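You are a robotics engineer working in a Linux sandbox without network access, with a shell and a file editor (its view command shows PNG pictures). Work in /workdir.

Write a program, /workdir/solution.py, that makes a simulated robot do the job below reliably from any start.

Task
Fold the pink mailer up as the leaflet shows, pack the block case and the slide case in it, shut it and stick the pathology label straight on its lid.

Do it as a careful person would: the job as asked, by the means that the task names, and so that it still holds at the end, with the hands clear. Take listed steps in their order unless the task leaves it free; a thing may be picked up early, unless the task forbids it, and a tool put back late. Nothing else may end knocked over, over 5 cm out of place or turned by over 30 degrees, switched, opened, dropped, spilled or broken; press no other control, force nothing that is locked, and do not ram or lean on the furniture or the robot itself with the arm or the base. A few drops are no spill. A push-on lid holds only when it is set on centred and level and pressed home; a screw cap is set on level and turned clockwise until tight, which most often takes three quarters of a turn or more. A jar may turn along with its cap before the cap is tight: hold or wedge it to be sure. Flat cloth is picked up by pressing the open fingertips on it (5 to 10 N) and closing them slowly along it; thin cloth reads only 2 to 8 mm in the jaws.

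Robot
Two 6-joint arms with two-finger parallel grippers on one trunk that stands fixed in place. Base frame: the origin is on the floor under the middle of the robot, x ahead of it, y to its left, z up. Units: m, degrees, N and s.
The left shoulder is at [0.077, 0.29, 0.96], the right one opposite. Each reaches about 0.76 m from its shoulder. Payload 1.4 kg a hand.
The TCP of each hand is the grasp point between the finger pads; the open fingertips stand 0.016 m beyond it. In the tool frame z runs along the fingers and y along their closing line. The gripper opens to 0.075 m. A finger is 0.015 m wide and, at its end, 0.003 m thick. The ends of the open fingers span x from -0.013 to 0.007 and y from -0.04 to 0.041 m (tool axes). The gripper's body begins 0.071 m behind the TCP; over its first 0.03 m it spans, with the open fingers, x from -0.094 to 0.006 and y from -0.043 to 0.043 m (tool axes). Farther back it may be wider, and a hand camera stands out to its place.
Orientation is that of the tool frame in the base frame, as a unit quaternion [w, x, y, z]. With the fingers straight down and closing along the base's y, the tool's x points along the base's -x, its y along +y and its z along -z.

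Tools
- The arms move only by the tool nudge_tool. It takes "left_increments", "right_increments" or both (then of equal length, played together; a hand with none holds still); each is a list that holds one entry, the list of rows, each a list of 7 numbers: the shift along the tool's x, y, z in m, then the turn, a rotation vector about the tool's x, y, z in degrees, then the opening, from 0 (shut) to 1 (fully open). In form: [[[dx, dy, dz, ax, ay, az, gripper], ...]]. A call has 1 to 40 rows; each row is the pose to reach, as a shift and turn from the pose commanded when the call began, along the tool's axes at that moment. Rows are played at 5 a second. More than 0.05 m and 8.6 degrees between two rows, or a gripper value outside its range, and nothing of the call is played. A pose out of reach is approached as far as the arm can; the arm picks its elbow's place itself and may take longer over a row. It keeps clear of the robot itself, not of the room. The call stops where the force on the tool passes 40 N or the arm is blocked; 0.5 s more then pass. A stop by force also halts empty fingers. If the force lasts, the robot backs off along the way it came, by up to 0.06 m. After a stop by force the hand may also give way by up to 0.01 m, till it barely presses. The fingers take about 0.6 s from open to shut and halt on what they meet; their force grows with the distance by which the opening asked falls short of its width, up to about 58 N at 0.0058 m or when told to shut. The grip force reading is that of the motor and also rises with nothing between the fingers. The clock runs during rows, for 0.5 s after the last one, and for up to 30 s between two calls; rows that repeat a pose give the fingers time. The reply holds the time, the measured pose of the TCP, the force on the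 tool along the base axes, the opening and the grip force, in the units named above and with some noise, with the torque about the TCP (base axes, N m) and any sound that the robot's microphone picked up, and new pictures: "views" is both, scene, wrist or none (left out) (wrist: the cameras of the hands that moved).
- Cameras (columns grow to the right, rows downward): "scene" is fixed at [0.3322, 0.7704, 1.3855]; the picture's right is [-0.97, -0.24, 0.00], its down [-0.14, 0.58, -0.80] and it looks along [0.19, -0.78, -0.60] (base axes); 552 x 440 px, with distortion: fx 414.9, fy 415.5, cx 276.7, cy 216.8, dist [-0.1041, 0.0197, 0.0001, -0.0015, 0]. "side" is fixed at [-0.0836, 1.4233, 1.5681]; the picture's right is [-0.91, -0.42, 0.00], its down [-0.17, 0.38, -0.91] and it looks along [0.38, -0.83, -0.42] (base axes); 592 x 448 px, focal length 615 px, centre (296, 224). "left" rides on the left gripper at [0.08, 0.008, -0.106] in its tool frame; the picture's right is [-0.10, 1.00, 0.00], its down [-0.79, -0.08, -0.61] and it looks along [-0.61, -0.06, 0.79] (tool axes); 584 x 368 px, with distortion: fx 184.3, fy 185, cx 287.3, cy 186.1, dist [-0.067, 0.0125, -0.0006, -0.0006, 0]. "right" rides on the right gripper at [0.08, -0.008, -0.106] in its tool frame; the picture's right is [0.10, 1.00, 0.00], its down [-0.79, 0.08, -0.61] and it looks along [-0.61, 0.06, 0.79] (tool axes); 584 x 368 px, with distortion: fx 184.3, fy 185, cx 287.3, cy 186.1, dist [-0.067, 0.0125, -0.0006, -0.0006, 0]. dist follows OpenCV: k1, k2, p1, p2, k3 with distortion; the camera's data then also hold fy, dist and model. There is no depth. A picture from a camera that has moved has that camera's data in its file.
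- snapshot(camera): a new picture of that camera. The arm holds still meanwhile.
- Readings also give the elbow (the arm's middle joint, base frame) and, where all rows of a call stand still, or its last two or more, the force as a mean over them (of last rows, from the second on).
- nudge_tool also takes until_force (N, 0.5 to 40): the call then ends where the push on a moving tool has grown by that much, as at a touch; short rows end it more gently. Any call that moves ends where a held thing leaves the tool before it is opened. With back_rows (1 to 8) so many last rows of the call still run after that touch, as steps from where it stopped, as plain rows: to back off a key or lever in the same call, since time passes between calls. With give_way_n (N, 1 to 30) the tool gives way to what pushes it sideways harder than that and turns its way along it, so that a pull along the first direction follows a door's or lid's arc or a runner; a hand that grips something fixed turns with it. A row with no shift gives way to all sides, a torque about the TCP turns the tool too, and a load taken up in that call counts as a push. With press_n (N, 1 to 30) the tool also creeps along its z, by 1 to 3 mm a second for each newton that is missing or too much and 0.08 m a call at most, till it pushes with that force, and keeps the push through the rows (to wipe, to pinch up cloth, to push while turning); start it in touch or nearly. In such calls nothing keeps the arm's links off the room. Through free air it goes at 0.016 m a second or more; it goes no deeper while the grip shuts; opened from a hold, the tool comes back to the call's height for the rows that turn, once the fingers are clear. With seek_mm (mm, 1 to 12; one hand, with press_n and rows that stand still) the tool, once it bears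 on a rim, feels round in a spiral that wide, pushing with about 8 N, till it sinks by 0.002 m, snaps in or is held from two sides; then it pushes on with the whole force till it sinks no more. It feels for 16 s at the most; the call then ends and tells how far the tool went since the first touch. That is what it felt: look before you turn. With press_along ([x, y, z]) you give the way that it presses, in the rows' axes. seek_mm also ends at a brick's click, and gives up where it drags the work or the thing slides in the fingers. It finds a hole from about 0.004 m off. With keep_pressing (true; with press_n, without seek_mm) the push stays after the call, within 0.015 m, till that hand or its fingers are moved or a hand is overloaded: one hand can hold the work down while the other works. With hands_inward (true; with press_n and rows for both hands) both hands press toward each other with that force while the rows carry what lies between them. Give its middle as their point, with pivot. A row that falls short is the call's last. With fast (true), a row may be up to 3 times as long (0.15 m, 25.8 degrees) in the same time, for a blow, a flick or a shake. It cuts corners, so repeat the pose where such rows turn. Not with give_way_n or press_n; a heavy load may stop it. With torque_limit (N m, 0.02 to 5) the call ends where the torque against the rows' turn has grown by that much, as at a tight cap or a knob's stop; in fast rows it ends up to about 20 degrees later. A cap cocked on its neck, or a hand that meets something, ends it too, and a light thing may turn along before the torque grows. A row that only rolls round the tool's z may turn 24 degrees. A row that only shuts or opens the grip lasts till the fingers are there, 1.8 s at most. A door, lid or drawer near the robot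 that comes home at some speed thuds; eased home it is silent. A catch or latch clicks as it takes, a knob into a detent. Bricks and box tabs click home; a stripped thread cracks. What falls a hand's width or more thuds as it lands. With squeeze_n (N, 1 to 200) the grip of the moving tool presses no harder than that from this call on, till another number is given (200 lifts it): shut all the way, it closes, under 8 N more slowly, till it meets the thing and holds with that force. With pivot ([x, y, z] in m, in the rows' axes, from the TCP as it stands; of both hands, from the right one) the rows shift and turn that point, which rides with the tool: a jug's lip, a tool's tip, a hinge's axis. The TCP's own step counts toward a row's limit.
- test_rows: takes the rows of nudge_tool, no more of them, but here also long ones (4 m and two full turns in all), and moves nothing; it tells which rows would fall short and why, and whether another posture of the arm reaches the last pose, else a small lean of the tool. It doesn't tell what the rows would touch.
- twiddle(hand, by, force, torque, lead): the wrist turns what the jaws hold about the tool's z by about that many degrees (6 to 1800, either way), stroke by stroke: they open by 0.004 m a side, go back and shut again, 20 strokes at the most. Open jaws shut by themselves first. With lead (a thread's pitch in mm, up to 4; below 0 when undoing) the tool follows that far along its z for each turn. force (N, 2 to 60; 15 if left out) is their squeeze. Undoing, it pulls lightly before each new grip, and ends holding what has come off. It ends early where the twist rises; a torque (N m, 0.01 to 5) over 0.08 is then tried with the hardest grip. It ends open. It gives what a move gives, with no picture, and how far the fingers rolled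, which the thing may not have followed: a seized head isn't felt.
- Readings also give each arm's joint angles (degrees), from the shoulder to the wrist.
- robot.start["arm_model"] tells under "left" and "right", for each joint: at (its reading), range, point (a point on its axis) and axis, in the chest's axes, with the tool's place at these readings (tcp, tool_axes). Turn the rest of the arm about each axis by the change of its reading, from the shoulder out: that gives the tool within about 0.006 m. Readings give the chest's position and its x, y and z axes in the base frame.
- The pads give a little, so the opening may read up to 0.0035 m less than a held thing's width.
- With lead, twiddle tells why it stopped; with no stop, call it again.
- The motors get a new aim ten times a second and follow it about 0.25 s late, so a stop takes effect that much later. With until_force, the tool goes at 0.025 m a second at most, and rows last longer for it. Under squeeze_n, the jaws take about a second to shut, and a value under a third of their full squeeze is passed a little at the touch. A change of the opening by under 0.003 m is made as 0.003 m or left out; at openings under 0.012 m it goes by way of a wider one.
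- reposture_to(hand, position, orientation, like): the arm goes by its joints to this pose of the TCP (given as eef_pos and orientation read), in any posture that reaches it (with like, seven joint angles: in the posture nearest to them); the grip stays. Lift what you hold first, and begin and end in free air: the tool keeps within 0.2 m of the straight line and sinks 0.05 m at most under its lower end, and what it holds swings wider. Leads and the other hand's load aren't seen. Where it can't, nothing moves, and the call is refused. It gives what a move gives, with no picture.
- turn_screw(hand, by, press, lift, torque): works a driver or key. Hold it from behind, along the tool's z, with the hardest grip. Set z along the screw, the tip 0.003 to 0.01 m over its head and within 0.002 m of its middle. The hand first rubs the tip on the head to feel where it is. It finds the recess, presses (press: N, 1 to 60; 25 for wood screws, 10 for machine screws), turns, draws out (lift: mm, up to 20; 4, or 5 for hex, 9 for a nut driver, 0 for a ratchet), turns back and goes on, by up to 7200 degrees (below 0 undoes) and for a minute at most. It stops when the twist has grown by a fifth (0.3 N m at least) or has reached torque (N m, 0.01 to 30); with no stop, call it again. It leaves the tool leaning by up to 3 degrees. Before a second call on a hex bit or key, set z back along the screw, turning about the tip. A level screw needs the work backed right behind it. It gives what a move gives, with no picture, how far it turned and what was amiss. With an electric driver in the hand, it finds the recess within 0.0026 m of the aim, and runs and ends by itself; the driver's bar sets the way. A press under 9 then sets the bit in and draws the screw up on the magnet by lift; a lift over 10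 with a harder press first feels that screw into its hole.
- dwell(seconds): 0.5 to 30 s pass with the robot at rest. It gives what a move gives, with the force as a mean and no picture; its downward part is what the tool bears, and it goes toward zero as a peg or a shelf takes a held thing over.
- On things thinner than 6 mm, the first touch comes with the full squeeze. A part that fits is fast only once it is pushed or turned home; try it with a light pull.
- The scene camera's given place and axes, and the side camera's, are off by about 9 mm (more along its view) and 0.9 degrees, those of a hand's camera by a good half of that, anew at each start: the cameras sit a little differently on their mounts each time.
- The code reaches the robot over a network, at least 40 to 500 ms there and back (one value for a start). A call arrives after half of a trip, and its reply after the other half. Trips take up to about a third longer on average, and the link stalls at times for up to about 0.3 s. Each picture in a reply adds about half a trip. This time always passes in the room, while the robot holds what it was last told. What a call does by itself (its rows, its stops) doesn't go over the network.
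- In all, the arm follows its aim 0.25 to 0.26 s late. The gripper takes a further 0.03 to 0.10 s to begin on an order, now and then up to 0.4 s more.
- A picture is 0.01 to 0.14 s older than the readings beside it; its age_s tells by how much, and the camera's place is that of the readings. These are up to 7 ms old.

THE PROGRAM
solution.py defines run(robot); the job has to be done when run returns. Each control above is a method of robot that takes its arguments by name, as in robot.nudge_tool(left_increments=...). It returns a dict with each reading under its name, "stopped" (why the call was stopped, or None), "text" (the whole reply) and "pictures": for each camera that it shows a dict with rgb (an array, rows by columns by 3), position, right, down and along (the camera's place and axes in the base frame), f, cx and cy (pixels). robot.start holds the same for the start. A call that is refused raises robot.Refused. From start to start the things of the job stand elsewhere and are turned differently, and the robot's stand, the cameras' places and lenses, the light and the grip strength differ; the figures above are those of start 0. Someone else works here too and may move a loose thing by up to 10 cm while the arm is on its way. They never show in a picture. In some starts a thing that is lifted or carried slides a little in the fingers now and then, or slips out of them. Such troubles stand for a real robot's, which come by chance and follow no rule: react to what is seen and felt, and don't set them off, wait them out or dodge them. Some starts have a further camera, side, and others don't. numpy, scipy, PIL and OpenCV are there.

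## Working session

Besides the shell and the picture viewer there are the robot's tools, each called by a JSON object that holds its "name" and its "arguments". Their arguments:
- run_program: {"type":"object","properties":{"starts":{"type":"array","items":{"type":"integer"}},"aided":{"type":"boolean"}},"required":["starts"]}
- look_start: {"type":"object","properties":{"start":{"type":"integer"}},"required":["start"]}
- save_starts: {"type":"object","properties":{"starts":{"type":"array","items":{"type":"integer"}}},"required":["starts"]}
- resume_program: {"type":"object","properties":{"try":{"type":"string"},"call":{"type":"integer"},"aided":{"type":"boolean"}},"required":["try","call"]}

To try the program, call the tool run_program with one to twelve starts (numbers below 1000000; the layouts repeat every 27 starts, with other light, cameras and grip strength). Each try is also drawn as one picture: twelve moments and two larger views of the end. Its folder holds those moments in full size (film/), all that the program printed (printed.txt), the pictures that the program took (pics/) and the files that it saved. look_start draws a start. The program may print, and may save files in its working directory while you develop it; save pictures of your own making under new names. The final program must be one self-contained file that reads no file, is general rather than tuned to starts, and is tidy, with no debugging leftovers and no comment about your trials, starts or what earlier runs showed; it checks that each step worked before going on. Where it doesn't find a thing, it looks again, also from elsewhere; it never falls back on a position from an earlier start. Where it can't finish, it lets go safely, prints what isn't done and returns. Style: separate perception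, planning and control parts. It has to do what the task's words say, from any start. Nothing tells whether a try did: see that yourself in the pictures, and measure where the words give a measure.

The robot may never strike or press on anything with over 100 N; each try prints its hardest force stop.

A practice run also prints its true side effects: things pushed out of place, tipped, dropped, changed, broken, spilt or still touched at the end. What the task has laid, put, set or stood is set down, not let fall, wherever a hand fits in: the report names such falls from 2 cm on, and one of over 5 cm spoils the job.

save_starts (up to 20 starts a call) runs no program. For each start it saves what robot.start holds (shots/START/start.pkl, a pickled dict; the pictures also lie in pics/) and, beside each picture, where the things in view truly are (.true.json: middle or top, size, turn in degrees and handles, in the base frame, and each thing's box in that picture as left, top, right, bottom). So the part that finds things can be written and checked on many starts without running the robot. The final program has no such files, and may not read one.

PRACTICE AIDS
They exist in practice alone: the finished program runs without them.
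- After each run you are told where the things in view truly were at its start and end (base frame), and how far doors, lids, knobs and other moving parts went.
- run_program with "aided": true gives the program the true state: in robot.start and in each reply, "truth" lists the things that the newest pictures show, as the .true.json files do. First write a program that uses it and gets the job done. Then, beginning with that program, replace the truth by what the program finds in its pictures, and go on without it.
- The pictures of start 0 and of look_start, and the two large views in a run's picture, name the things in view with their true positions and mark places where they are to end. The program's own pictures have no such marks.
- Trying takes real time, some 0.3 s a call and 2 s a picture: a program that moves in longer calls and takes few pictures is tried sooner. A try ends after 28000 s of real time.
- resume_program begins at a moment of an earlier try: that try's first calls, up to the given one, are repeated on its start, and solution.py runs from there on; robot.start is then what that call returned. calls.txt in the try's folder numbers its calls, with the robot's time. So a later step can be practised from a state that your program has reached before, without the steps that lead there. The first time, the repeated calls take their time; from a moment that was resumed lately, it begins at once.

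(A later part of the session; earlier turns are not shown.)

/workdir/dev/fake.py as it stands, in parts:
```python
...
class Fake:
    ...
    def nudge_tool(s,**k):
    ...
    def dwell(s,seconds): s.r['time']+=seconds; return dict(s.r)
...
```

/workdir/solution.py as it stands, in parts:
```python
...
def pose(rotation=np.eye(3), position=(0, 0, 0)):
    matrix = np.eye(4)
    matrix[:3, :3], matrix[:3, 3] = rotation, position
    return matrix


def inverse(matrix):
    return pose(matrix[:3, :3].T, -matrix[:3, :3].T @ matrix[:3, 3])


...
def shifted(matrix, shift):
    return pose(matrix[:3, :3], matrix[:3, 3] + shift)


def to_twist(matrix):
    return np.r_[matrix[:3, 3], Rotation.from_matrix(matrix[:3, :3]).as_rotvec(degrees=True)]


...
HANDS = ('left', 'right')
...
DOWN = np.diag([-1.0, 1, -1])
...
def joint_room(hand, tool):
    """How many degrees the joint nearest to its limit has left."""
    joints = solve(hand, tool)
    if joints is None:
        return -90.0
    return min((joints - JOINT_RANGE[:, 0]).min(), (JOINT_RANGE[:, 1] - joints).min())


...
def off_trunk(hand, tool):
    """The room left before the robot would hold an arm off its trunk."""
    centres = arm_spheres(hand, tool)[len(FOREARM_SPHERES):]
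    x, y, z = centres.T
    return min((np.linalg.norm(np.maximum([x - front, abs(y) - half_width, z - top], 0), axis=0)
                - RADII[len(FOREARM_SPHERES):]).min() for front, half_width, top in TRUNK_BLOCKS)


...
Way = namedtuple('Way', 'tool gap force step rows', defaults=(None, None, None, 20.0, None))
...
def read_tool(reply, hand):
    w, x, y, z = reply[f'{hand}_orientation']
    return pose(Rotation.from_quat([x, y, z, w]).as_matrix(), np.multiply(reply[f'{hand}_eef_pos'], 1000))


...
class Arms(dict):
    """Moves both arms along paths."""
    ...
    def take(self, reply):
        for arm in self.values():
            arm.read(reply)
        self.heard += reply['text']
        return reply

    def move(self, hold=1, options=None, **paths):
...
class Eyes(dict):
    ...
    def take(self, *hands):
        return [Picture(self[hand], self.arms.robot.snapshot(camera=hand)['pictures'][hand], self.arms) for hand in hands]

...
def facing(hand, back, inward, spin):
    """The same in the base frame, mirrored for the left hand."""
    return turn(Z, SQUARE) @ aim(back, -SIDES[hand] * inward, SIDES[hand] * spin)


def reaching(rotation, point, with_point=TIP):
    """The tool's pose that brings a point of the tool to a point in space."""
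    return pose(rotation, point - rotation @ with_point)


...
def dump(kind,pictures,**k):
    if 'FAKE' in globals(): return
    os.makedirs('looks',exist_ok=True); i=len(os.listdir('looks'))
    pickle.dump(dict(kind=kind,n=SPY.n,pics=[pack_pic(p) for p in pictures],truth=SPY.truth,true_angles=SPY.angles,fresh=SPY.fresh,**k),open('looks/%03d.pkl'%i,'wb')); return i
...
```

```bash
cd /workdir; cat src/e_plan.py; cat src/b_kin.py | sed -n 60,138p
```

```text
# ----------------------------------------------------------------------------------------------
# Planning
# ----------------------------------------------------------------------------------------------

UPRIGHT = np.array([[0, -1, 0], [-1, 0, 0], [0, 0, -1.0]])
PARK = {hand: pose(DOWN, (310, -340 * SIDES[hand], 930)) for hand in HANDS}
FLAT_HELD = ('floor', 'left outer', 'right outer')
SHANK = np.tile(FINGER_CLOUD[:, 2] < 2, 2)
LIFT_LEANS = ((0, 12), (0, 22), (12, 22), (20, 26))
LIFT_GAP = 42.0
CREASE_MOMENT = 1.45
NO_LOAD = np.zeros((0, 3))
SQUARE = -90
BLANK_PLACE, BOX_PLACE = (413, 45), (410, 20)
PRESS_SPOTS = [('lid', 0, 165), ('tuck', 0, 242), ('back', 0, 83), ('front', 0, -80), ('floor', 0, 0)] + [
    (f'{side} {name}', sign * x, y) for side, sign in SIDES.items()
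    for name, x, y in (('inner', 184, 0), ('outer', 115, 0), ('front ear', 102, -80), ('back ear', 102, 80), ('wing', 95, 170))]

# A moment of some work: the hand's place, the mailer's shape and the panels that are touched.
Scene = namedtuple('Scene', 'way mailer touched')


def aim(back=0.0, right=0.0, spin=0.0):
    """A tool rotation in the mailer's frame: fingers down and closing along x, then spun about
    the vertical, then pointed toward the lid and toward the right by so many degrees."""
    return turn(Y, -right) @ turn(X, back) @ turn(Z, spin) @ UPRIGHT


def facing(hand, back, inward, spin):
    """The same in the base frame, mirrored for the left hand."""
    return turn(Z, SQUARE) @ aim(back, -SIDES[hand] * inward, SIDES[hand] * spin)


def reaching(rotation, point, with_point=TIP):
    """The tool's pose that brings a point of the tool to a point in space."""
    return pose(rotation, point - rotation @ with_point)


def backed_off(tool, distance):
    return shifted(tool, -distance * tool[:3, 2])


def viewpoint(rotation, target, distance):
    """The tool's pose from which its camera has a point, so far off, well clear of the fingers."""
    return reaching(rotation, target, np.array([80 - distance * sin(14), 0, distance * cos(14) - 106]))


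def finger_point(rotation, facing, gap, depth=0.0):
    """The point of the tool, so far up the fingers, that meets a flap first when moved a given way.

    With open jaws it lies on the trailing finger's pad, with shut jaws on the leading side."""
    z = TIP[2] - depth
    back, thickness = np.interp(z, FINGER_Z, FINGER_BACK), np.interp(z, FINGER_Z, FINGER_THICKNESS)
    along, across = facing @ rotation[:, :2]
    y = -np.sign(across) * gap / 2 if gap else np.clip(20 * across, -thickness, thickness)
    return np.array([np.clip(TIP[0] + 40 * along, back, 7), y, z])


def block_cloud(size):
    """Points all over a block that stands on the origin."""
    steps = [np.linspace(-half, half, int(half / 4) + 2) for half in np.divide(size, 2)]
    return np.array(list(product(*steps))) + (0, 0, size[2] / 2)


def crease_moment(name):
    """The moment in N mm that it takes to fold a crease."""
    _, _, (x, y, _), outline = PANELS[name]
    return CREASE_MOMENT * np.ptp(outline @ (y, -x))


def rest_angle(angle):
    """Where a crease comes to rest after a short fold to an angle."""
    return 0.55 * (angle - 11)


def footprint(mailer):
    """Points along the edges of the card that lies low, in the mailer's frame."""
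    points = np.vstack([apply(frame, np.pad(sheet.points[::4], ((0, 0), (0, 1))))
                        for frame, sheet, _ in mailer_faces(Mailer(pose(), mailer.angles))])
    return points[points[:, 2] < 60]


def placed(points, places):
    """Where points lie on the table for each (x, y, yaw)."""
    places = np.asarray(places, float)[..., None]
    spots = (points[:, 0] + 1j * points[:, 1]) * np.exp(1j * np.radians(places[..., 2, :]))
    return np.stack([spots.real + places[..., 0, :], spots.imag + places[..., 1, :]], -1)


def place_of(mailer):
    return np.r_[mailer.place[:2, 3], yaw_of(mailer.place)]


def working_room(table, mailer, places):
    """For each place, the room that is left for the mailer and for the fingers that lift its flaps."""
    landings = [(0, -130 if mailer.angles['front'] < 25 else -60, 0)]
    landings += [(228 * sign, -15, 0) for side, sign in SIDES.items() if mailer.angles[f'{side} outer'] < 45]
    clear = table.clearance(placed(np.vstack([footprint(mailer), landings]), places)).min(-1) - 5
    return np.minimum(clear, table.inside(placed(np.array(landings), places)).min(-1))


def working_place(table, mailer):
    """The place nearest to the arms' middle that has room to work, or else the roomiest."""
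    wished = BOX_PLACE if mailer.angles['left outer'] > 80 else BLANK_PLACE
    places = np.array(list(product(wished[0] + np.arange(0, 160, 5), wished[1] + np.arange(0, 240, 5), [SQUARE])))
    lack = np.maximum(8 - working_room(table, mailer, places), 0)
    return places[np.argmin(np.linalg.norm(places[:, :2] - wished, axis=1) + 20 * lack)]


def next_stop(table, mailer, target):
    """The first stop on a way that slides and turns the blank to a target, clear of other things."""
    start, points, balance = place_of(mailer), footprint(mailer), np.array([[0, 45.0]])
    clear = min(12, table.clearance(placed(points, start)).min())
    inside = min(60, table.inside(placed(balance, start)).min())
    short = wrap(target[2] - start[2])
    ways = [np.array([start, (*target[:2], start[2] + short)])]
    for swing, x, y, shares in product((short, short - np.copysign(360, short)), range(340, 560, 20), range(-20, 360, 20),
                                       ((0, 1), (0.5, 0.5))):
        ways.append(np.array([start, *((x, y, start[2] + share * swing) for share in shares), (*target[:2], start[2] + swing)]))

    def lengths(way):
        return np.linalg.norm(np.diff(way, axis=0) * (1, 1, 2.5), axis=1)

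    def cost(way):
        places = np.vstack([np.linspace(a, b, int(length / 20) + 2) for a, b, length in zip(way, way[1:], lengths(way))])
        lack = max(clear - table.clearance(placed(points, places)).min(), inside - table.inside(placed(balance, places)).min(), 0)
        return lengths(way).sum() + 50 * (lengths(way) > 12).sum() + 60 * lack

    way = min(ways, key=cost)
    return next((stop for stop, length in zip(way[1:], lengths(way)) if length > 12), way[-1])


class Swing:
    """The way of a finger that folds a flap about its crease from behind."""

    def __init__(self, mailer, name, spot, rotation, gap=0.0, anchor=None, sway=0.0):
        parent, hinge, outward, _ = PANELS[name]
        frame = mailer.frames()[parent]
        self.mailer, self.name, self.gap, self.sway = mailer, name, gap, sway
        self.rotation = mailer.place[:3, :3] @ rotation
        self.outward, self.up = frame[:3, :3] @ outward, frame[:3, 2]
        self.length = (np.r_[spot, 0] - hinge) @ outward
        self.foot = apply(frame, (*spot, 0)) - self.length * self.outward
        self.moment = crease_moment(name)
        line = outward if anchor is None else np.r_[np.subtract(spot, anchor), 0]
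        self.skew = frame[:3, :3] @ (line / (line @ outward) - outward)

    def tool(self, out, up, depth=0.0, facing=None):
        point = finger_point(self.rotation, -self.outward if facing is None else facing, self.gap, depth)
        return reaching(self.rotation, self.foot + out * self.outward + up * self.up, point)

    def tip(self, tool):
        """How far out from the crease, and how high, the fingertip stands."""
        offset = apply(tool, finger_point(self.rotation, -self.outward, self.gap)) - self.foot
        return offset @ self.outward, offset @ self.up

    def bearing(self, tool):
        out, up = self.tip(tool)
        return np.degrees(np.arctan2(up, out))

    def way(self, angle, radius=None, depth=0.0, inward=0.0, load=1.0, step=7.0):
        """The finger, so far up from its tip, behind the flap: folding it and pushing toward the crease."""
        radius = radius or self.length
        along = cos(angle) * self.outward + sin(angle) * self.up
        across = cos(angle) * self.up - sin(angle) * self.outward
        tool = self.tool(radius * cos(angle) + HALF_CARD * sin(angle),
                         HALF_CARD + radius * sin(angle) + (min(load, 1) * self.sway - HALF_CARD) * cos(angle),
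                         depth, None if self.gap else across)
        return Way(tool, self.gap, load * self.moment / radius * across - inward * (along + self.skew), step)

    def rolling(self, angle, depth, **options):
        """Like way, but so that nothing slides: the flap's edge rests so far up the finger
        until the flap has passed the finger's slope, and from there on the tip pushes."""
        slope = np.degrees(np.arctan2(-self.rotation[:, 2] @ self.up, -self.rotation[:, 2] @ self.outward))
        if angle < slope:
            return self.way(angle, depth=depth, inward=2 * (1 - angle / slope), **options)
        hinge = np.cross(self.outward, self.up)
        slant = self.rotation[:, 2] @ hinge
        way = self.way(angle, self.length - depth * np.sqrt(1 - slant ** 2), **options)
        return way._replace(tool=shifted(way.tool, depth * slant * hinge))

    def scene(self, way, angle):
        return Scene(way, self.mailer.folded({self.name: angle}), (self.name,))

    def catching(self, push, angle, *touched):
        """The scenes in which the flat flap is caught by its edge and bent to an angle."""
        return [self.scene(self.way(a, inward=push), a)._replace(touched=(self.name, *touched)) for a in (angle, 0)]


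class Stance:
    """A hand's pose, with what is needed to judge the room around it."""

    def __init__(self, arm, tool, gap=0.0, force=NO_FORCE, load=NO_LOAD):
        hand = arm.hand
        self.hand, self.tool, self.gap, self.force = hand, tool, gap, force
        self.joint_room = joint_room(hand, tool)
        if self.joint_room < -6:
            return
        joints = solve(hand, tool)
        self.command = forward(hand, joints - arm.offsets + (yielding(hand, joints, force) if force.any() else 0))
        self.joint_room = min(self.joint_room + 3, joint_room(hand, self.command))
        self.cloud = apply(tool, np.vstack([hand_cloud(gap), load]))
        self.centres = arm_spheres(hand, tool)[:13]

    def room_beside(self, other):
        if min(self.joint_room, other.joint_room) < -6:
            return -50.0
        room = arms_apart({self.hand: self.command, other.hand: other.command})
        room = max(room - 36, (room - 5) / 5)
        if apart(self.tool, other.tool)[0] > 450:
            return room
        for first, second in ((self, other), (other, self)):
            tree = cKDTree(first.cloud)
            room = min(room, (tree.query(second.centres)[0] - RADII[:13]).min())
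        return min(room, tree.query(self.cloud, distance_upper_bound=60)[0].min() - 8, 50)


class Planner:
    """Judges poses and finds ways through free air."""

    def __init__(self, arms):
        self.arms = arms
        self.obstacles = {}

    def avoid(self, name, place):
        """Keep the hands off a case, or off the label and the feeder under it."""
        half_size = np.divide(SIZES[name], 2)
        self.obstacles[name] = shifted(place, half_size[2] * Z), half_size
        if name == 'label':
            self.obstacles['feeder'] = place @ pose(position=(0, 40, -37)), np.array([50, 55, 37])

    def stance(self, hand):
        arm = self.arms[hand]
        return Stance(arm, arm.goal, arm.gap, arm.force)

    def rooms(self, stance, mailer, other, touching):
        if stance.joint_room < -6:
            return [stance.joint_room - 20]
        cloud, fingers = stance.cloud, 2 * len(FINGER_CLOUD)
        rooms = [3 * stance.joint_room, off_trunk(stance.hand, stance.command),
                 mailer.distance(stance.centres[-7:]) - 20, stance.room_beside(other or self.stance(OTHER[stance.hand]))]
        if touching is None:
            rooms += [cloud[:, 2].min() - mailer.place[2, 3], mailer.distance(cloud)]
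        else:
            rooms += [cloud[fingers:, 2].min() - mailer.place[2, 3], mailer.distance(cloud[fingers:]),
                      2 * mailer.distance(cloud[:fingers][SHANK], touching) + 3]
        return rooms + [(abs(apply(inverse(place), cloud)) - half_size).max(1).min()
                        for place, half_size in self.obstacles.values()]

    def room(self, stance, mailer, other=None, touching=None):
        """The least room around a hand, in mm. The fingers may touch the panels named."""
        return min(self.rooms(stance, mailer, other, touching))

    def trial(self, hand, scenes):
        """The room in each scene of some work, with the other hand where it is."""
        for way, mailer, touched in scenes:
            yield self.room(Stance(self.arms[hand], *way[:3]), mailer, None, touched)

    def choose(self, options, trial, enough=14):
        """The first option with room enough in all that trial yields for it, else the roomiest."""
        most, best = -np.inf, None
        for option in options:
            least = np.inf
            for room in trial(*option):
                least = min(least, room)
                if least <= most:
                    break
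            else:
                most, best = least, option
            if most >= enough:
                break
        if most < 0:
            raise Failure('there is no room for the hands')
        return best

    def stroke(self, table, mailer, stop):
        """How far toward a stop both hands can drag the blank, and their poses row by row."""
        start, z = place_of(mailer), mailer.place[2, 3]
        spots = [np.array([x, y, CARD]) for name, x, y in PRESS_SPOTS if mailer.point(name, x, y)[2] < z + CARD]

        def moment(share, lean, *pair):
            place = flat_pose(*(start + share * (stop - start)), z)
            return place, {hand: reaching(facing(hand, 20, lean, 0), apply(place, spot))
                           for hand, spot in zip(HANDS, pair)}

        def worth(share, lean, *pair):
            tips = placed(np.array(pair), np.linspace(start, start + share * (stop - start), 5))
            if table.inside(tips).min() < 18 or (tips[:, 0, 1] - tips[:, 1, 1]).min() < 90:
                return 0
            stretch = np.linalg.norm(tips - [shoulder(hand)[:2] for hand in HANDS], axis=2).max()
            return 400 + 200 * share + min(np.linalg.norm(pair[0] - pair[1]), 300) - 0.5 * stretch - lean

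        def trial(share, *option):
            for part in (0, share, share / 2):
                place, tools = moment(part, *option)
                left, right = (Stance(self.arms[hand], shifted(tool, 5 * Z)) for hand, tool in tools.items())
                yield min(self.room(one, Mailer(place, mailer.angles), other, PANELS) for one, other in ((left, right), (right, left)))

        most = min(1, 65 / (abs(stop[2] - start[2]) + 1))
        options = [(share * most, lean, *pair) for share, lean, pair in product((1, 0.7, 0.4), (20, 38), permutations(spots, 2))]
        options = sorted((option for option in options if worth(*option)), key=lambda option: -worth(*option))
        share, *option = self.choose(options[:150], trial, enough=10)
        count = int(share * np.linalg.norm((stop - start) * (1, 1, 3)) / 9) + 3
        return moment(share, *option)[0], [moment(part, *option)[1] for part in np.linspace(0, share, count)]

    def joint_line(self, hand, start, end):
        first, last = solve(hand, start), solve(hand, end)
        count = int(max(apart(start, end)[0] / 35, abs(last - first).max() / 6.5)) + 1
        return [forward(hand, first + (last - first) * (step + 1) / count) for step in range(count)]

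    def route(self, hand, goal, gap, mailer, load=NO_LOAD):
        """Ways from where the hand is to a goal, around whatever stands between."""
        arm = self.arms[hand]
        if joint_room(hand, goal) < -6:
            raise Failure(f'a place is out of the {hand} arm\'s reach')
        wide = max(gap, arm.gap, arm.width)

        def raised(tool, rise):
            for back in (0, 30, 60, 100):
                above = shifted(tool, rise * Z + back * unit((shoulder(hand) - tool[:3, 3]) * (1, 1, 0)))
                if joint_room(hand, above) > 0:
                    return [above]
            return []

        detours = [[]] + [raised(arm.goal, first) + middle + raised(goal, second)
                          for middle in ([], [PARK[hand]])
                          for first, second in ((40, 40), (0, 90), (90, 0), (90, 90), (160, 160))]
        detours += [[backed_off(arm.goal, 60), *detour] for detour in detours[:5]
                    if joint_room(hand, backed_off(arm.goal, 60)) > 0]
        other = self.stance(OTHER[hand])

        def room_at(tool):
            return self.room(Stance(self.arms[hand], tool, wide, load=load), mailer, other)

        enough = min(14, room_at(arm.goal) - 1, room_at(goal) - 1)
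        best = (-np.inf, None)
        for detour in detours:
            stops = [arm.goal, *detour, goal]
            tools = [tool for a, b in zip(stops, stops[1:]) for tool in self.joint_line(hand, a, b)]
            room = min(map(room_at, tools))
            if room > best[0]:
                best = (room, tools)
            if room >= enough:
                break
        if best[0] < min(enough, 2):
            raise Failure(f'no free way for the {hand} hand')
        return [Way(tool, gap, NO_FORCE, rows=1) for tool in best[1]]


        return None
    bend = np.arccos(cosine)
    lift = np.degrees(np.arctan2(x, z) - np.arctan2(fore * np.sin(bend), upper + fore * cosine))
    elbow = np.degrees(bend + np.arctan2(FOREARM[2], FOREARM[0]))
    return np.array([-sign * swing, lift, elbow, pitch + 180 - lift - elbow,
                     90 + sign * tilt, sign * roll])


def joint_room(hand, tool):
    """How many degrees the joint nearest to its limit has left."""
    joints = solve(hand, tool)
    if joints is None:
        return -90.0
    return min((joints - JOINT_RANGE[:, 0]).min(), (JOINT_RANGE[:, 1] - joints).min())


def tip_jacobian(hand, joints):
    """The fingertips' shift for each radian of each joint."""
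    tip = apply(forward(hand, joints), TIP)
    steps = [apply(forward(hand, joints + 0.01 * row), TIP) - tip for row in np.eye(6)]
    return np.array(steps).T / np.radians(0.01)


def finger_cloud():
    points = []
    for z in np.arange(16, -60, -5.0):
        back, thickness = np.interp(z, FINGER_Z, FINGER_BACK), np.interp(z, FINGER_Z, FINGER_THICKNESS)
        for x in np.linspace(back, 7, int((7 - back) / 7) + 2):
            points += [(x, 0, z), (x, thickness, z)]
    return np.array(points)


def body_cloud():
    palm = [(x, y, z) for x in np.linspace(-95, 8, 12) for y in np.linspace(-44, 44, 10)
            for z in (-60, -74, -88, -101) if z == -60 or abs(y) == 44 or x in (-95, 8)]
    wrist = [(-44 + 32 * cos(a), 32 * sin(a), z) for a in range(0, 360, 30) for z in range(-110, -200, -14)]
    camera = [(x, y, z) for x in (68, 81, 94) for y in (-22, -8, 8, 22) for z in (-92, -110, -128)]
    stalk = [(x, 0, -125) for x in range(-10, 68, 10)]
    return np.array(palm + wrist + camera + stalk, float)


FINGER_CLOUD, BODY_CLOUD = finger_cloud(), body_cloud()


def hand_cloud(gap):
    """Points on the hand's surface in the tool frame, with the jaws that far apart."""
    finger = FINGER_CLOUD + (0, gap / 2, 0)
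    return np.vstack([finger, finger * (1, -1, 1), BODY_CLOUD])


def arm_spheres(hand, tool):
    """Centres of the spheres by which the robot keeps its forearm, wrist and hand clear."""
    joints = solve(hand, tool)
    _, pitch, yaw, rotation = links(hand, joints)
    swing = turn(Z, SIDES[hand] * joints[0])
    forearm = pose(swing @ turn(Y, joints[1] + joints[2] - 90), pitch)
    wrist = pose(swing @ turn(Y, joints[1:4].sum() - 180), yaw)
    return np.vstack([apply(forearm, FOREARM_SPHERES), apply(wrist, WRIST_SPHERES),
                      apply(pose(rotation, yaw), HAND_SPHERES)])


def arms_apart(tools):
    """The room left before the robot would hold one arm off the other."""
    left, right = (arm_spheres(hand, tools[hand]) for hand in HANDS)
    return (np.linalg.norm(left[:, None] - right, axis=2) - RADII[:, None] - RADII).min()


def off_trunk(hand, tool):
    """The room left before the robot would hold an arm off its trunk."""
    centres = arm_spheres(hand, tool)[len(FOREARM_SPHERES):]
    x, y, z = centres.T
    return min((np.linalg.norm(np.maximum([x - front, abs(y) - half_width, z - top], 0), axis=0)
                - RADII[len(FOREARM_SPHERES):]).min() for front, half_width, top in TRUNK_BLOCKS)


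def yielding(hand, joints, force):
    """How far the joints give way when the fingertips exert a force."""
    return np.degrees(tip_jacobian(hand, joints).T @ force / JOINT_STIFFNESS)
```

```bash
cd /workdir; grep -n ">>" runs/059_start4/log.txt | head -5 | cut -c1-100; awk 'NR>=20 && NR<=75' runs/059_start4/log.txt | cut -c1-200; sed -n 1,40p src/b_kin.py
```

```text
19:   >> 19 left hand out of reach, approached as far as the arm can: row 9 (row 9: the arm would me
24:   >> 23 left hand out of reach, approached as far as the arm can: row 1 (row 1: the arm would me
34:   >> 30 left hand out of reach, approached as far as the arm can: row 10 (row 10: the arm would 
39:   >> 34 left hand out of reach, approached as far as the arm can: row 1 (row 1: the arm would me
49:   >> 41 left hand out of reach, approached as far as the arm can: row 10 (row 10: the arm would 
   19 travel<slide L[-102 173 27] e[-7.3 3.3 -1.2] F[0 0 1] w0.0 g38
   20 travel<slide R[-5 -82 25] e[-5.4 -2.0 -3.1] F[-2 -2 1] w0.0 g40
 SEE#4 0.85 0s [418.4 119.9 4.9] moved[-0.0 2.3 0.0]-0.0 
   true M(402 119 1|5 t0)  | err [16.4 -0.5 -0.8]-0.1  
   >> 23 left hand out of reach, approached as far as the arm can: row 1 (row 1: the arm would meet the robot's body; short by 0.013 m and 3.0 degrees)
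 FAILURE a move was cut short: out of reach play<slide
   24 travel<park L[-90 229 172] e[0.9 0.5 -2.9] F[-0 -0 -1] w0.0 g37
   25 travel<park R[-150 -446 168] e[-0.7 2.4 -6.4] F[1 1 1] w0.0 g40
   26 travel<park L[-92 229 173] e[-1.3 0.5 -1.6] F[0 0 -1] w0.0 g38
   27 travel<visit L[-11 42 103] e[-4.3 0.5 -2.7] F[1 1 1] w0.0 g37
 SEE#5 0.90 0s [417.9 115.8 4.9] moved[-0.9 -4.0 0.0]-0.0 
   true M(402 119 1|5 t0)  | err [15.6 -4.5 -0.8]-0.1  
== sliding the blank into place | call 29 62s
   choose 13 stroke<slide 1 [np.float64(0.6777123528477926), 20, array([-95., 170.,   3.]), array([  0., -80.,   3.])] [ 77.  13.  20.  50.  58.  40.  83. 450. 444.]
   >> 30 left hand out of reach, approached as far as the arm can: row 10 (row 10: the arm would meet the robot's body; short by 0.011 m and 0.0 degrees)
   30 travel<slide L[-108 167 33] e[-12.9 -2.8 5.3] F[-0 -1 4] w0.0 g38
   31 travel<slide R[1 -81 19] e[1.4 -1.1 -9.1] F[-3 -1 1] w0.0 g40
 SEE#6 0.84 0s [418.4 120.3 5.0] moved[0.9 4.4 0.0]0.1 
   true M(402 119 1|5 t0)  | err [16.5 -0.1 -0.8]-0.0  
   >> 34 left hand out of reach, approached as far as the arm can: row 1 (row 1: the arm would meet the robot's body; short by 0.02 m and 3.0 degrees)
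 FAILURE a move was cut short: out of reach play<slide
   35 travel<park L[-87 230 174] e[3.4 2.0 -0.3] F[-0 -0 0] w0.0 g38
   36 travel<park R[-145 -450 172] e[4.6 -1.2 -2.5] F[1 0 1] w0.0 g41
   37 travel<park L[-89 231 173] e[1.2 2.1 -2.2] F[-1 -0 0] w0.0 g38
   38 travel<visit L[-8 43 104] e[-1.4 1.3 -1.9] F[1 1 -0] w0.0 g38
 SEE#7 0.89 0s [417.7 116.0 4.9] moved[-1.1 -4.2 0.0]-0.1 
   true M(402 119 1|5 t0)  | err [15.4 -4.4 -0.8]-0.1  
== sliding the blank into place | call 40 80s
   choose 13 stroke<slide 1 [np.float64(0.6774915143070513), 20, array([-95., 170.,   3.]), array([  0., -80.,   3.])] [ 77.  13.  20.  50.  58.  40.  83. 450. 444.]
   >> 41 left hand out of reach, approached as far as the arm can: row 10 (row 10: the arm would meet the robot's body; short by 0.013 m and 0.0 degrees)
 FAILURE a move was cut short: out of reach play<travel<slide
   42 travel<park L[-91 237 174] e[-1.3 4.4 -1.0] F[0 0 -0] w0.0 g38
   43 travel<park R[-145 -445 173] e[3.0 -0.2 -2.1] F[0 1 -1] w0.0 g41
   44 travel<park L[-93 237 172] e[-3.7 4.5 -2.8] F[-1 -0 -1] w0.0 g38
   45 travel<visit L[-10 45 106] e[-2.9 3.7 -0.4] F[-1 -0 0] w0.0 g38
 SEE#8 0.89 0s [417.3 116.0 4.9] moved[-0.5 0.1 0.0]-0.0 RBE=-3
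   true M(402 119 1|5 t0)  | err [14.9 -4.3 -0.8]-0.1  RBE=-3
== sliding the blank into place | call 47 91s
   choose 13 stroke<slide 1 [np.float64(0.6776154449976209), 20, array([-95., 170.,   3.]), array([  0., -80.,   3.])] [ 76.  13.  20.  50.  58.  40.  83. 450. 444.]
   >> 48 left hand out of reach, approached as far as the arm can: row 10 (row 10: the arm would meet the robot's body; short by 0.013 m and 0.0 degrees)
 FAILURE a move was cut short: out of reach play<travel<slide
   49 travel<park L[-89 234 172] e[-0.2 1.4 -3.2] F[-1 0 -2] w0.0 g38
   50 travel<park R[-144 -446 174] e[3.6 -0.9 -1.0] F[1 -1 0] w0.0 g41
   51 travel<park L[-92 234 169] e[-2.9 1.2 -6.1] F[-3 1 -0] w0.0 g38
   52 travel<visit L[-9 45 103] e[-2.3 3.6 -2.6] F[0 0 2] w0.0 g37
 SEE#9 0.90 0s [417.3 116.0 4.9] moved[0.0 0.0 0.0]-0.0 RBE=-3
   true M(402 119 1|5 t0)  | err [15.0 -4.3 -0.8]-0.1  RBE=-3
== sliding the blank into place | call 54 102s
   choose 13 stroke<slide 1 [np.float64(0.6777549554215381), 20, array([-95., 170.,   3.]), array([  0., -80.,   3.])] [ 76.  13.  20.  50.  58.  40.  83. 451. 444.]
   >> 55 left hand out of reach, approached as far as the arm can: row 10 (row 10: the arm would meet the robot's body; short by 0.014 m and 0.0 degrees)
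 FAILURE a move was cut short: out of reach play<travel<slide
   56 travel<park L[-89 233 172] e[0.6 0.9 -2.6] F[-1 1 -2] w0.0 g38
   57 travel<park R[-144 -445 174] e[3.8 -0.2 -0.4] F[1 -1 -0] w0.0 g41
   58 travel<park L[-91 233 170] e[-1.5 0.7 -5.2] F[-2 0 0] w0.0 g37
   59 travel<visit L[-11 41 102] e[-4.0 -0.7 -3.6] F[-0 1 0] w0.0 g37
 SEE#10 0.89 0s [417.1 115.7 4.9] moved[-0.2 -0.4 0.0]-0.0 RBE=-3
# ----------------------------------------------------------------------------------------------
# The arms
# ----------------------------------------------------------------------------------------------

HANDS = ('left', 'right')
OTHER = {'left': 'right', 'right': 'left'}
DOWN = np.diag([-1.0, 1, -1])
JOINT_RANGE = np.array([[-148, 173], [-88, 118], [22, 175], [-88, 88], [2, 178], [-118, 118]])
JOINT_PLAY = np.array([0.37, 1.2, 0.8, 0.75, 0.68, 0.73])
JOINT_STIFFNESS = np.array([80, 80, 80, 10, 10, 10]) * 1000.0
TIP_STIFFNESS = 0.22
UPPER_ARM, FOREARM, WRIST_LINK = np.array([0, 0, 264]), np.array([245, 0, 60]), np.array([0, 0, -74])
WRIST_TO_TCP = np.array([44, 0, 166.4])
STROKE = 75.0
TIP, PAD = np.array([1.5, 0, 16]), np.array([0, 0, 9])
FINGER_Z = np.array([-60, -54, -48, -36, -24, -12, 0, 16])
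FINGER_BACK = np.array([-94, -90, -74, -52, -40, -28, -16, -4])
FINGER_THICKNESS = np.array([25, 23, 21, 15, 11, 7, 4, 2.5])
FOREARM_SPHERES = np.linspace((-231, 0, 37), (17, 0, 0), 8)
WRIST_SPHERES = np.array([(68, 0, -11), (69, 0, 17), (30, 0, -9), (-5, 0, -1), (-41, 0, 7)])
HAND_SPHERES = np.array([(-3, 0, 25), (126, 0, 42), (125, 0, 62), (-45, 0, 114), (2, 0, 111), (49, 0, 108)])
RADII = np.array([47] * 8 + [31, 31, 27, 27, 27] + [30, 5, 5, 10, 10, 10])
TRUNK_BLOCKS = ((198, 285, 858), (80, 210, 1400))


def shoulder(hand):
    return np.array([60, -300 * SIDES[hand], 960])


def links(hand, joints):
    """The elbow, the two wrist joints and the tool's rotation."""
    sign = -SIDES[hand]
    swing = turn(Z, -sign * joints[0])
    pitch = swing @ turn(Y, joints[1] + joints[2] + joints[3] - 180)
    elbow = shoulder(hand) + swing @ (20 * X + turn(Y, joints[1]) @ UPPER_ARM)
    wrist = elbow + swing @ turn(Y, joints[1] + joints[2] - 90) @ FOREARM
    rotation = pitch @ turn(X, sign * (joints[4] - 90)) @ turn(Z, sign * joints[5]) @ DOWN
    return elbow, wrist, wrist + pitch @ WRIST_LINK, rotation
```

```bash
cd /workdir; grep -l "out of reach" runs/*/log.txt runs/*/printed.txt; f=$(grep -l "meet the other arm" runs/*/printed.txt | tail -1); echo $f; grep -n -B3 -A6 "meet the other arm" $f | cut -c1-250 | tail -40
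```

```text
runs/058_start4/log.txt
runs/059_start20/log.txt
runs/059_start4/log.txt
runs/003_start0/printed.txt
runs/010_start20/printed.txt
runs/020_start20/printed.txt
runs/022_start20/printed.txt
runs/027_start20/printed.txt
runs/030_start20/printed.txt
runs/033_start20/printed.txt
runs/041_start20/printed.txt
runs/044_start20/printed.txt
runs/030_start20/printed.txt
1-   choose 8 [None, (8, 20), -15, 52, 45] (1, array([104., 198.,  20.,  11.,   8.,  41.,  37.]))
2:   >> 12 right hand out of reach, approached as far as the arm can: row 15 (row 15: the arm would meet the other arm; short by 0.003 m and 0.0 degrees)
3-Traceback (most recent call last):
4-  File "<frozen runpy>", line 203, in _run_module_as_main
5-  File "<frozen runpy>", line 88, in _run_code
8-  File "solution.py", line 840, in run
```

```bash
cd /workdir; grep -n -B4 -A10 "out of reach" runs/059_start20/log.txt | cut -c1-220 | head -60; grep -n -B3 -A8 "out of reach" runs/027_start20/printed.txt | cut -c1-220 | head -40
```

```text
380-   437 travel<catch L[-171 32 47] e[29.2 42.2 42.6] F[-0 -2 1] w42.0 || M(406 29|-85 t0) RI=98
381-   439 catch<start_side L[-158 27 98] e[36.6 37.2 53.6] F[0 0 -1] w42.0 || 
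382-   441 catch<start_side L[-121 -1 207] e[20.6 9.4 55.6] F[-1 1 -1] w42.0 || 
383-   442 rise<start_side L[-189 14 178] e[11.5 23.6 49.2] F[0 -1 -0] w42.0
384:   >> 443 left hand out of reach, approached as far as the arm can: row 11 (row 11: joint 3 at its end (1 is at the shoulder); short by 0.003 m and 1.0 degrees)
385-   443 travel<visit L[-166 -81 150] e[10.7 22.9 24.4] F[-1 1 -2] w42.0
386- SEE#66 0.69 2s [404.8 29.9 -84.7] moved[0.2 -1.3 0.0]0.0 F=88 B=86 RFE=90 RBE=90 RO=89 RT=84 RI=91 LFE=92 LBE=76
387-   true M(406 29 2|-85 t0) F=89 B=87 RFE=89 RBE=90 RO=90 RT=82 RI=98 LFE=93 LBE=78 | err [-1.0 -1.1 -1.2]0.3  RI=-6
388-   choose 20 start_side<close_side<close_left 1 [] [115. 145.  20.  50. 177.  40.  65. 351. 346. 357. 337.]
389-   447 travel<catch L[-196 -6 9] e[4.1 4.2 4.8] F[-0 0 2] w42.0 || 
390-   449 catch<start_side L[-172 -6 20] e[22.2 4.1 10.7] F[-0 -0 -1] w42.0 || 
391-   451 catch<start_side L[-123 -11 127] e[18.7 -1.4 11.1] F[-0 0 -1] w42.0 || 
392-   452 rise<start_side L[-191 -1 108] e[9.7 8.5 14.2] F[0 1 1] w42.0
393-   453 travel<visit L[-173 -102 135] e[3.9 2.0 9.6] F[1 1 1] w42.0
394- SEE#67 0.66 2s [406.2 30.9 -84.6] moved[-0.9 1.5 0.0]0.1 F=92 B=86 RFE=90 RBE=90 RO=89 RT=86 RI=91 LFE=93 LBE=76 LT=3
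1-   choose 8 [None, (5, 18), -15, 42, 45] (2, array([122., 152.,  15., 113.,  40.,  83.,   8.]))
2:   >> 12 right hand out of reach, approached as far as the arm can: row 16 (row 16: the arm would meet the other arm; short by 0.005 m and 0.0 degrees)
3-Traceback (most recent call last):
4-  File "<frozen runpy>", line 203, in _run_module_as_main
5-  File "<frozen runpy>", line 88, in _run_code
8-  File "solution.py", line 826, in run
9-    job.front_wall(); checkpoint(job,'front')
10-    ~~~~~~~~~~~~~~^^
--
26-    self.play({hand: rows[hand][first:first + 40] for hand in rows}, options or {})
27-    ~~~~~~~~~^^^^^^^^^^^^^^^^^^^^^^^^^^^^^^^^^^^^^^^^^^^^^^^^^^^^^^^^^^^^^^^^^^^^^^
28-  File "solution.py", line 430, in play
29:    raise Failure(f'a move was cut short: {reply["stopped"] or "out of reach"}')
30:<run_path>.Failure: a move was cut short: out of reach
```

```bash
cd /workdir; cat mk; cat > dev/x_sync.py <<'EOF'
def run(robot):
    import time
    arms=Arms(robot)
    def inc(h,T): return [*map(float,to_twist(inverse(arms[h].command)@T)/(1000,1000,1000,1,1,1)),0.0]
    def probe(h):
        # distance from the commanded pose to the reach limit along base x and base -z, by the robot's own test
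        out=[]
        for d in (X,-Z):
            R=arms[h].command[:3,:3]; lo,hi=0,700
            for _ in range(10):
                m=(lo+hi)/2; r=robot.test_rows(**{h+'_increments':[[[*map(float,R.T@d*m/1000),0,0,0,0]]]})
                if 'every row' in r['text']: lo=m
                else: hi=m
            out.append(lo)
        return np.array(out)
    def show(tag,r):
        arms.take(r); print(tag,'| t',r['time'],'|',r['stopped'],'|',[l for l in r['text'].split('\n') if 'reach' in l or 'command' in l])
        for h in HANDS:
            p=probe(h); print('   ',h,'meas',np.round(read_tool(r,h)[:3,3],1),'F',arms[h].felt,'asked',np.round(arms[h].command[:3,3],1),'probe shift',np.round((base[h]-p)*(1,-1)+ref[h][[0,2]],1))
    arms.move(left=[Way(pose(DOWN,(400,200,790)),0.0)],right=[Way(pose(DOWN,(400,-150,900)),0.0)])
    arms.move(left=[Way(pose(DOWN,(400,200,757)),step=8),Way(force=-8*Z,rows=3)])
    base={h:probe(h) for h in HANDS}; ref={h:arms[h].command[:3,3].copy() for h in HANDS}
    show('start',robot.dwell(seconds=.5))
    # right goes out of reach and comes back, within one call
    c=arms['right'].command; far=base['right'][0]
    ds=list(np.arange(20,far+45,20))+list(np.arange(far+20,far-70,-20))
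    rows=[inc('right',shifted(c,d*X)) for d in ds]; print(len(rows),np.round(ds))
    arms['right'].command=shifted(c,ds[-1]*X)
    show('out and back',robot.nudge_tool(right_increments=[rows]))
    c=arms['right'].command; ds=np.arange(20,130,20); rows=[inc('right',shifted(c,d*X)) for d in ds]; arms['right'].command=shifted(c,ds[-1]*X)
    show('out',robot.nudge_tool(right_increments=[rows]))
    c=arms['right'].command; ds=np.arange(-20,-101,-20); rows=[inc('right',shifted(c,d*X)) for d in ds]; arms['right'].command=shifted(c,ds[-1]*X)
    show('back 100',robot.nudge_tool(right_increments=[rows]))
    c=arms['right'].command; ds=np.arange(-3,-31,-3); rows=[inc('right',shifted(c,d*X)) for d in ds]; arms['right'].command=shifted(c,ds[-1]*X)
    show('until',robot.nudge_tool(right_increments=[rows],until_force=0.5))
EOF
cat src/[a-c]_*.py dev/x_sync.py > solution.py; python3 -c "import solution"
```

```text
#!/bin/bash
# ./mk main.py : builds solution.py from the modules, the harness and a main
cd /workdir; cat src/[a-g]_*.py src/h.py $1 > solution.py; python3 -m py_compile solution.py
```

{"name": "run_program", "arguments": {"starts": [20], "aided": true}}

```text
start 20: the program ran to its end; ended at 88 s after 247 calls; force stops 0; side effects: post box left inner is still touched; picture: runs/060_start20/film.png
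truly, at the start (base frame, m): pink mailer middle [0.389, 0.033, 0.741], turned -87.0 degrees; block case middle [0.563, -0.236, 0.758], turned -87.0 degrees; pink mailer inside top [0.393, 0.034, 0.743], turned -87.0 degrees; slide case middle [0.491, -0.24, 0.757], turned -87.0 degrees; pathology label middle [0.664, -0.231, 0.823], turned -87.0 degrees; pink mailer front wall middle [0.306, 0.029, 0.741], turned to 0.0 degrees (shut 90.0, open 0.0); pink mailer left front ear middle [0.303, 0.132, 0.741], turned to -0.0 degrees (shut 90.0, open 0.0); pink mailer right front ear middle [0.312, -0.073, 0.741], turned to -0.0 degrees (shut 90.0, open 0.0); pink mailer left outer wall middle [0.384, 0.148, 0.741], turned to -0.0 degrees (shut 90.0, open 0.0); pink mailer right outer wall middle [0.395, -0.081, 0.741], turned to -0.0 degrees (shut 90.0, open 0.0); pink mailer right inner wall middle [0.398, -0.15, 0.741], turned to -0.0 degrees (shut 90.0, open 0.0); pink mailer left wall top middle [0.382, 0.183, 0.741], turned to -0.0 degrees (shut 90.0, open 0.0); pink mailer right wall top middle [0.396, -0.116, 0.741], turned to -0.0 degrees (shut 90.0, open 0.0); pink mailer back wall middle [0.472, 0.037, 0.741], turned to -0.0 degrees (shut 90.0, open 0.0); pink mailer left inner wall middle [0.38, 0.217, 0.741], turned to -0.0 degrees (shut 90.0, open 0.0); pink mailer left back ear middle [0.466, 0.14, 0.741], turned to 0.0 degrees (shut 90.0, open 0.0)
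truly, at the end (base frame, m): pink mailer middle [0.389, 0.033, 0.742], turned -87.0 degrees; block case middle [0.563, -0.236, 0.758], turned -87.0 degrees; pink mailer inside top [0.393, 0.034, 0.743], turned -87.0 degrees; slide case middle [0.491, -0.24, 0.757], turned -87.0 degrees; pathology label middle [0.664, -0.231, 0.823], turned -87.0 degrees; pink mailer left inner wall middle [0.38, 0.217, 0.741], turned to 0.1 degrees (shut 90.0, open 0.0); pink mailer left wall top middle [0.382, 0.183, 0.741], turned to -0.1 degrees (shut 90.0, open 0.0); pink mailer left outer wall middle [0.384, 0.148, 0.741], turned to -0.0 degrees (shut 90.0, open 0.0); pink mailer left back ear middle [0.466, 0.14, 0.742], turned to -0.0 degrees (shut 90.0, open 0.0); pink mailer left front ear middle [0.303, 0.132, 0.742], turned to -0.0 degrees (shut 90.0, open 0.0); pink mailer right inner wall middle [0.398, -0.15, 0.742], turned to -0.0 degrees (shut 90.0, open 0.0); pink mailer right wall top middle [0.396, -0.116, 0.742], turned to -0.0 degrees (shut 90.0, open 0.0); pink mailer right outer wall middle [0.395, -0.081, 0.742], turned to 0.0 degrees (shut 90.0, open 0.0); pink mailer left lid wing middle [0.549, 0.136, 0.742], turned to -0.0 degrees (shut 90.0, open 0.0); pink mailer right front ear middle [0.312, -0.073, 0.742], turned to -0.0 degrees (shut 90.0, open 0.0); pink mailer back wall middle [0.472, 0.037, 0.742], turned to 0.0 degrees (shut 90.0, open 0.0)
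truly, parts that move: pink mailer front wall turns from 90 (shut) to 0 (open) degrees: 0 at the start, 0 to 0 on the way, 0 at the end; pink mailer left front ear turns from 90 (shut) to 0 (open) degrees: -0 at the start, -0 to -0 on the way, -0 at the end; pink mailer right front ear turns from 90 (shut) to 0 (open) degrees: -0 at the start, -0 to -0 on the way, -0 at the end; pink mailer left outer wall turns from 90 (shut) to 0 (open) degrees: -0 at the start, -0 to -0 on the way, -0 at the end; pink mailer right outer wall turns from 90 (shut) to 0 (open) degrees: -0 at the start, -0 to -0 on the way, 0 at the end; pink mailer right inner wall turns from 90 (shut) to 0 (open) degrees: -0 at the start, -0 to -0 on the way, -0 at the end; pink mailer left wall top turns from 90 (shut) to 0 (open) degrees: -0 at the start, -0.1 to -0 on the way, -0.1 at the end; pink mailer right wall top turns from 90 (shut) to 0 (open) degrees: -0 at the start, -0 to -0 on the way, -0 at the end
start | t 19.9 | None | []
    left meas [397.3 200.4 757.4] F [ 0.   1.1 13. ] asked [388.  202.  732.7] probe shift [388.  732.7]
    right meas [ 402.9 -146.7  898.6] F [-1.6 -0.4 -0.3] asked [ 405.1 -146.9  894.8] probe shift [405.1 894.8]
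11 [ 20.  40.  60.  80. 100. 120. 112.  92.  72.  52.  32.]
out and back | t 33.8 | None | ['right hand out of reach, approached as far as the arm can: row 5 (row 5: joint 4 at its end (1 is at the shoulder); short by 0.008 m and 0.0 degrees)']
    left meas [397.3 200.3 757.4] F [-0.8 -1.  12.5] asked [388.  202.  732.7] probe shift [388.  732.7]
    right meas [ 501.5 -141.6  897.2] F [-3.4 -1.8 -0.7] asked [ 437.4 -146.9  894.8] probe shift [493.3 763.5]
out | t 47.2 | None | ['right hand out of reach, approached as far as the arm can: row 1 (row 1: joint 4 at its end (1 is at the shoulder); short by 0.018 m and 0.0 degrees)']
    left meas [397.3 200.3 757.4] F [ 0.3  0.4 13.3] asked [388.  202.  732.7] probe shift [388.  732.7]
    right meas [ 496.5 -144.1  898. ] F [0.5 1.7 0.5] asked [ 557.4 -146.9  894.8] probe shift [493.3 757.4]
back 100 | t 61.3 | None | []
    left meas [397.3 200.2 757.4] F [ 0.4  1.2 12.3] asked [388.  202.  732.7] probe shift [388.  732.7]
    right meas [ 394.7 -151.   888. ] F [1.6 0.4 0.7] asked [ 457.4 -146.9  894.8] probe shift [395.6 896.8]
until | t 76.2 | None | []
    left meas [397.2 200.2 757.4] F [ 0.5  0.4 13.4] asked [388.  202.  732.7] probe shift [388.  732.7]
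    right meas [ 369.2 -149.7  886.5] F [2.6 0.3 0. ] asked [ 427.4 -146.9  894.8] probe shift [366.2 915.3]
```

```bash
cd /workdir
cat dev/ed.py; cat dev/lib.py; ls dev runs/0[0-3]*/*.pkl 2>/dev/null | head -100; grep -n "short by" runs/059_start4/log.txt | head -3
```

```text
G='/workdir/src/g_job.py'; F='/workdir/src/f_skills.py'; P='/workdir/src/e_plan.py'; C='/workdir/src/c_ctl.py'; D='/workdir/src/d_see.py'; A='/workdir/src/a_geom.py'; H='/workdir/src/h.py'
def sub(path,old,new,cnt=1):
    s=open(path).read(); assert old in s,(path,old[:70]); open(path,'w').write(s.replace(old,new,cnt))
def between(path,a,b,new):
    s=open(path).read(); i=s.index(a); j=s.index(b,i); open(path,'w').write(s[:i]+new+s[j:])
import glob,sys,pickle
for _f in sorted(glob.glob('/workdir/src/[a-g]_*.py')): exec(compile(open(_f).read(),_f,'exec'))
np.set_printoptions(precision=1, suppress=True, linewidth=170)
LIB=1
class _A:
    def __init__(s,h): s.goal=PARK[h]; s.hand=h; s.offsets=np.zeros(6); s.gap=0; s.force=NO_FORCE
PL=Planner({h:_A(h) for h in HANDS})
import json,time,os
class _R:
    def __init__(s,start): s.start=start
def truth_of(s): return {t['name']:t for c in ('side','scene','left','right') if os.path.exists(f'/workdir/shots/{s}/pics/000_{c}.true.json') for t in json.load(open(f'/workdir/shots/{s}/pics/000_{c}.true.json'))['things']}
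def tpose(t,z=None): return flat_pose(t['centre'][0]*1e3,t['centre'][1]*1e3,t['yaw'],t['centre'][2]*1e3-t['size'][2]*500 if z is None else z)
def draw(pic,faces,colour=pink,radius=2,zoom=1):
    im=np.clip(pic.rgb,0,255)[...,::-1]*(1-.0*pic.blocked[...,None]); im=(255*(im/255)**.8).astype(np.uint8); im[...,0][pic.blocked>.5]//=3
    im=cv2.resize(im,None,fx=zoom,fy=zoom,interpolation=cv2.INTER_CUBIC)
    if faces:
        e0=pic.expected_edges(faces)[0]; e,s=pic.find_edges(faces,colour,radius)
        for p,k in zip(e0.pixels,s): cv2.circle(im,tuple(int(v) for v in ((p+.5)*zoom-.5)*8),8,(0,int(255*k),int(255*(1-k))) if k>.3 else (255,0,0),-1,cv2.LINE_AA,3)
    return im[::-1,::-1].copy()
def montage(ims,nc=3,name='a'):
    ims=list(ims)
    while len(ims)%nc: ims.append(ims[0]*0)
    cv2.imwrite(f'/workdir/v/{name}.png',np.vstack([np.hstack(ims[i:i+nc]) for i in range(0,len(ims),nc)]))
class _O: pass
def load_look(run,i):
    d=pickle.load(open(f'/workdir/runs/{run}/looks/{i:03d}.pkl','rb')); pics=[]
    for q in d['pics']:
        c=Camera.__new__(Camera); c.arm=_O(); c.arm.offsets=q['offsets']; c.arm.hand=q['hand']; c.error,c.given,c.focal=q['error'],q['given'],q['focal']
        p=Picture.__new__(Picture); p.camera,p.hand,p.joints,p.slack,p.jitter=c,q['hand'],q['joints'],q['slack'],np.zeros(6)
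        p.rgb=np.float32(q['rgb']); p.soft=cv2.GaussianBlur(p.rgb,(0,0),1.2); p.blocked=np.float32(np.unpackbits(q['blocked'])[:256000].reshape(400,640)); pics.append(p)
    return d,pics
def true_thing(d,name): return tpose(d['truth']['pathology label' if name=='label' else name])
runs/003_start0/log.pkl
runs/004_start12/data.pkl
runs/004_start20/data.pkl
runs/004_start47/data.pkl
runs/005_start20/data.pkl
runs/006_start20/data.pkl
runs/007_start20/log.pkl
runs/008_start20/data.pkl
runs/009_start20/log.pkl
runs/010_start20/log.pkl
runs/013_start20/log.pkl
runs/014_start20/log.pkl
runs/015_start20/data.pkl
runs/016_start20/data.pkl
runs/017_start20/ck_front.pkl
runs/017_start20/ck_start.pkl
runs/018_start20/ck_front.pkl
runs/018_start20/ck_slid.pkl
runs/018_start20/ck_start.pkl
runs/019_start20/ck_slid.pkl
runs/021_start20/ck_f90.pkl
runs/023_start20/ck_f90.pkl
runs/023_start20/ck_over.pkl
runs/024_start20/ck_held.pkl
runs/025_start20/ck_front.pkl
runs/029_start20/data.pkl
runs/031_start20/ck_front.pkl
runs/031_start20/ck_raised.pkl
runs/034_start20/ck_front.pkl
runs/034_start20/ck_raised.pkl
runs/035_start20/ck_ear.pkl
runs/035_start20/ck_front.pkl
runs/035_start20/ck_raised.pkl
runs/036_start20/ck_front.pkl
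runs/037_start20/ck_front.pkl
runs/038_start20/ck_front.pkl
runs/038_start20/ck_left.pkl
runs/038_start20/ck_raised.pkl
runs/038_start20/ck_right.pkl
runs/039_start20/ck_back.pkl
runs/039_start20/ck_left.pkl
runs/039_start20/ck_right.pkl
runs/039_start20/ck_side.pkl

dev:
all.sh
an1.py
an2.py
an3.py
an4.py
an5.py
apart.py
apart2.py
apart3.py
apart4.py
apart5.py
apart6.py
base0.py
blank.npy
carve.py
e1.py
e10.py
e2.py
e3.py
e4.py
e5.py
e6.py
e7.py
e8.py
e9.py
ed.py
edges.json
edges.py
fake.py
feas.py
feas_steps.py
film.py
flat0.py
geom.py
kin0.py
l.sh
lay.py
lib.py
m0.py
m1.py
m2.py
mot0.py
p.sh
pnp.pkl
poses.pkl
rect.py
sph.pkl
sr.py
t1.py
t2.py
t3.py
tab.py
x_sync.py
19:   >> 19 left hand out of reach, approached as far as the arm can: row 9 (row 9: the arm would meet the robot's body; short by 0.005 m and 1.0 degrees)
24:   >> 23 left hand out of reach, approached as far as the arm can: row 1 (row 1: the arm would meet the robot's body; short by 0.013 m and 3.0 degrees)
34:   >> 30 left hand out of reach, approached as far as the arm can: row 10 (row 10: the arm would meet the robot's body; short by 0.011 m and 0.0 degrees)
```

```bash
cd /workdir; cat > dev/x_trunk.py <<'EOF'
import pickle
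def run(robot):
    arms=Arms(robot); rng=np.random.default_rng(int(robot.start['left_eef_pos'][0]*1e6)); out=[]
    arms.move(right=[Way(pose(DOWN,(300,-560,1000)),0.0)],left=[Way(pose(DOWN,(400,300,900)),0.0)])
    h='left'; inv=inverse(arms[h].command)
    for _ in range(20000):
        if len(out)>=900: break
        R=facing(h,rng.uniform(-15,55),rng.uniform(-15,55),rng.uniform(-100,100)); y=rng.uniform(-60,420); z=742+rng.exponential(45)
        T=[reaching(R,np.array([x,y,z])) for x in np.arange(480,150,-3.)]
        ok=[joint_room(h,t)>1 for t in T]; m=np.array([off_trunk(h,t) if k else np.nan for t,k in zip(T,ok)])
        i0=next((i for i in range(len(T)) if ok[i] and (m[i]<55 or i+1==len(T) or not ok[i+1])),None)
        if i0 is None or m[i0]<35 or m[i0]>60: continue
        S=[]
        for t,k in zip(T[i0:i0+40],ok[i0:]):
            if not k: break
            S.append(t)
        if len(S)<8: continue
        r=robot.test_rows(left_increments=[[[*map(float,to_twist(inv@t)/(1000,1000,1000,1,1,1)),0.0] for t in S]])
        out.append((np.array(S),r['text']))
    pickle.dump(out,open('data.pkl','wb'))
    for s,t in out[:3]: print(len(s),t[:300])
EOF
cat src/[a-e]_*.py dev/x_trunk.py > solution.py; python3 -c "import solution"
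```

```text
(no output)
```

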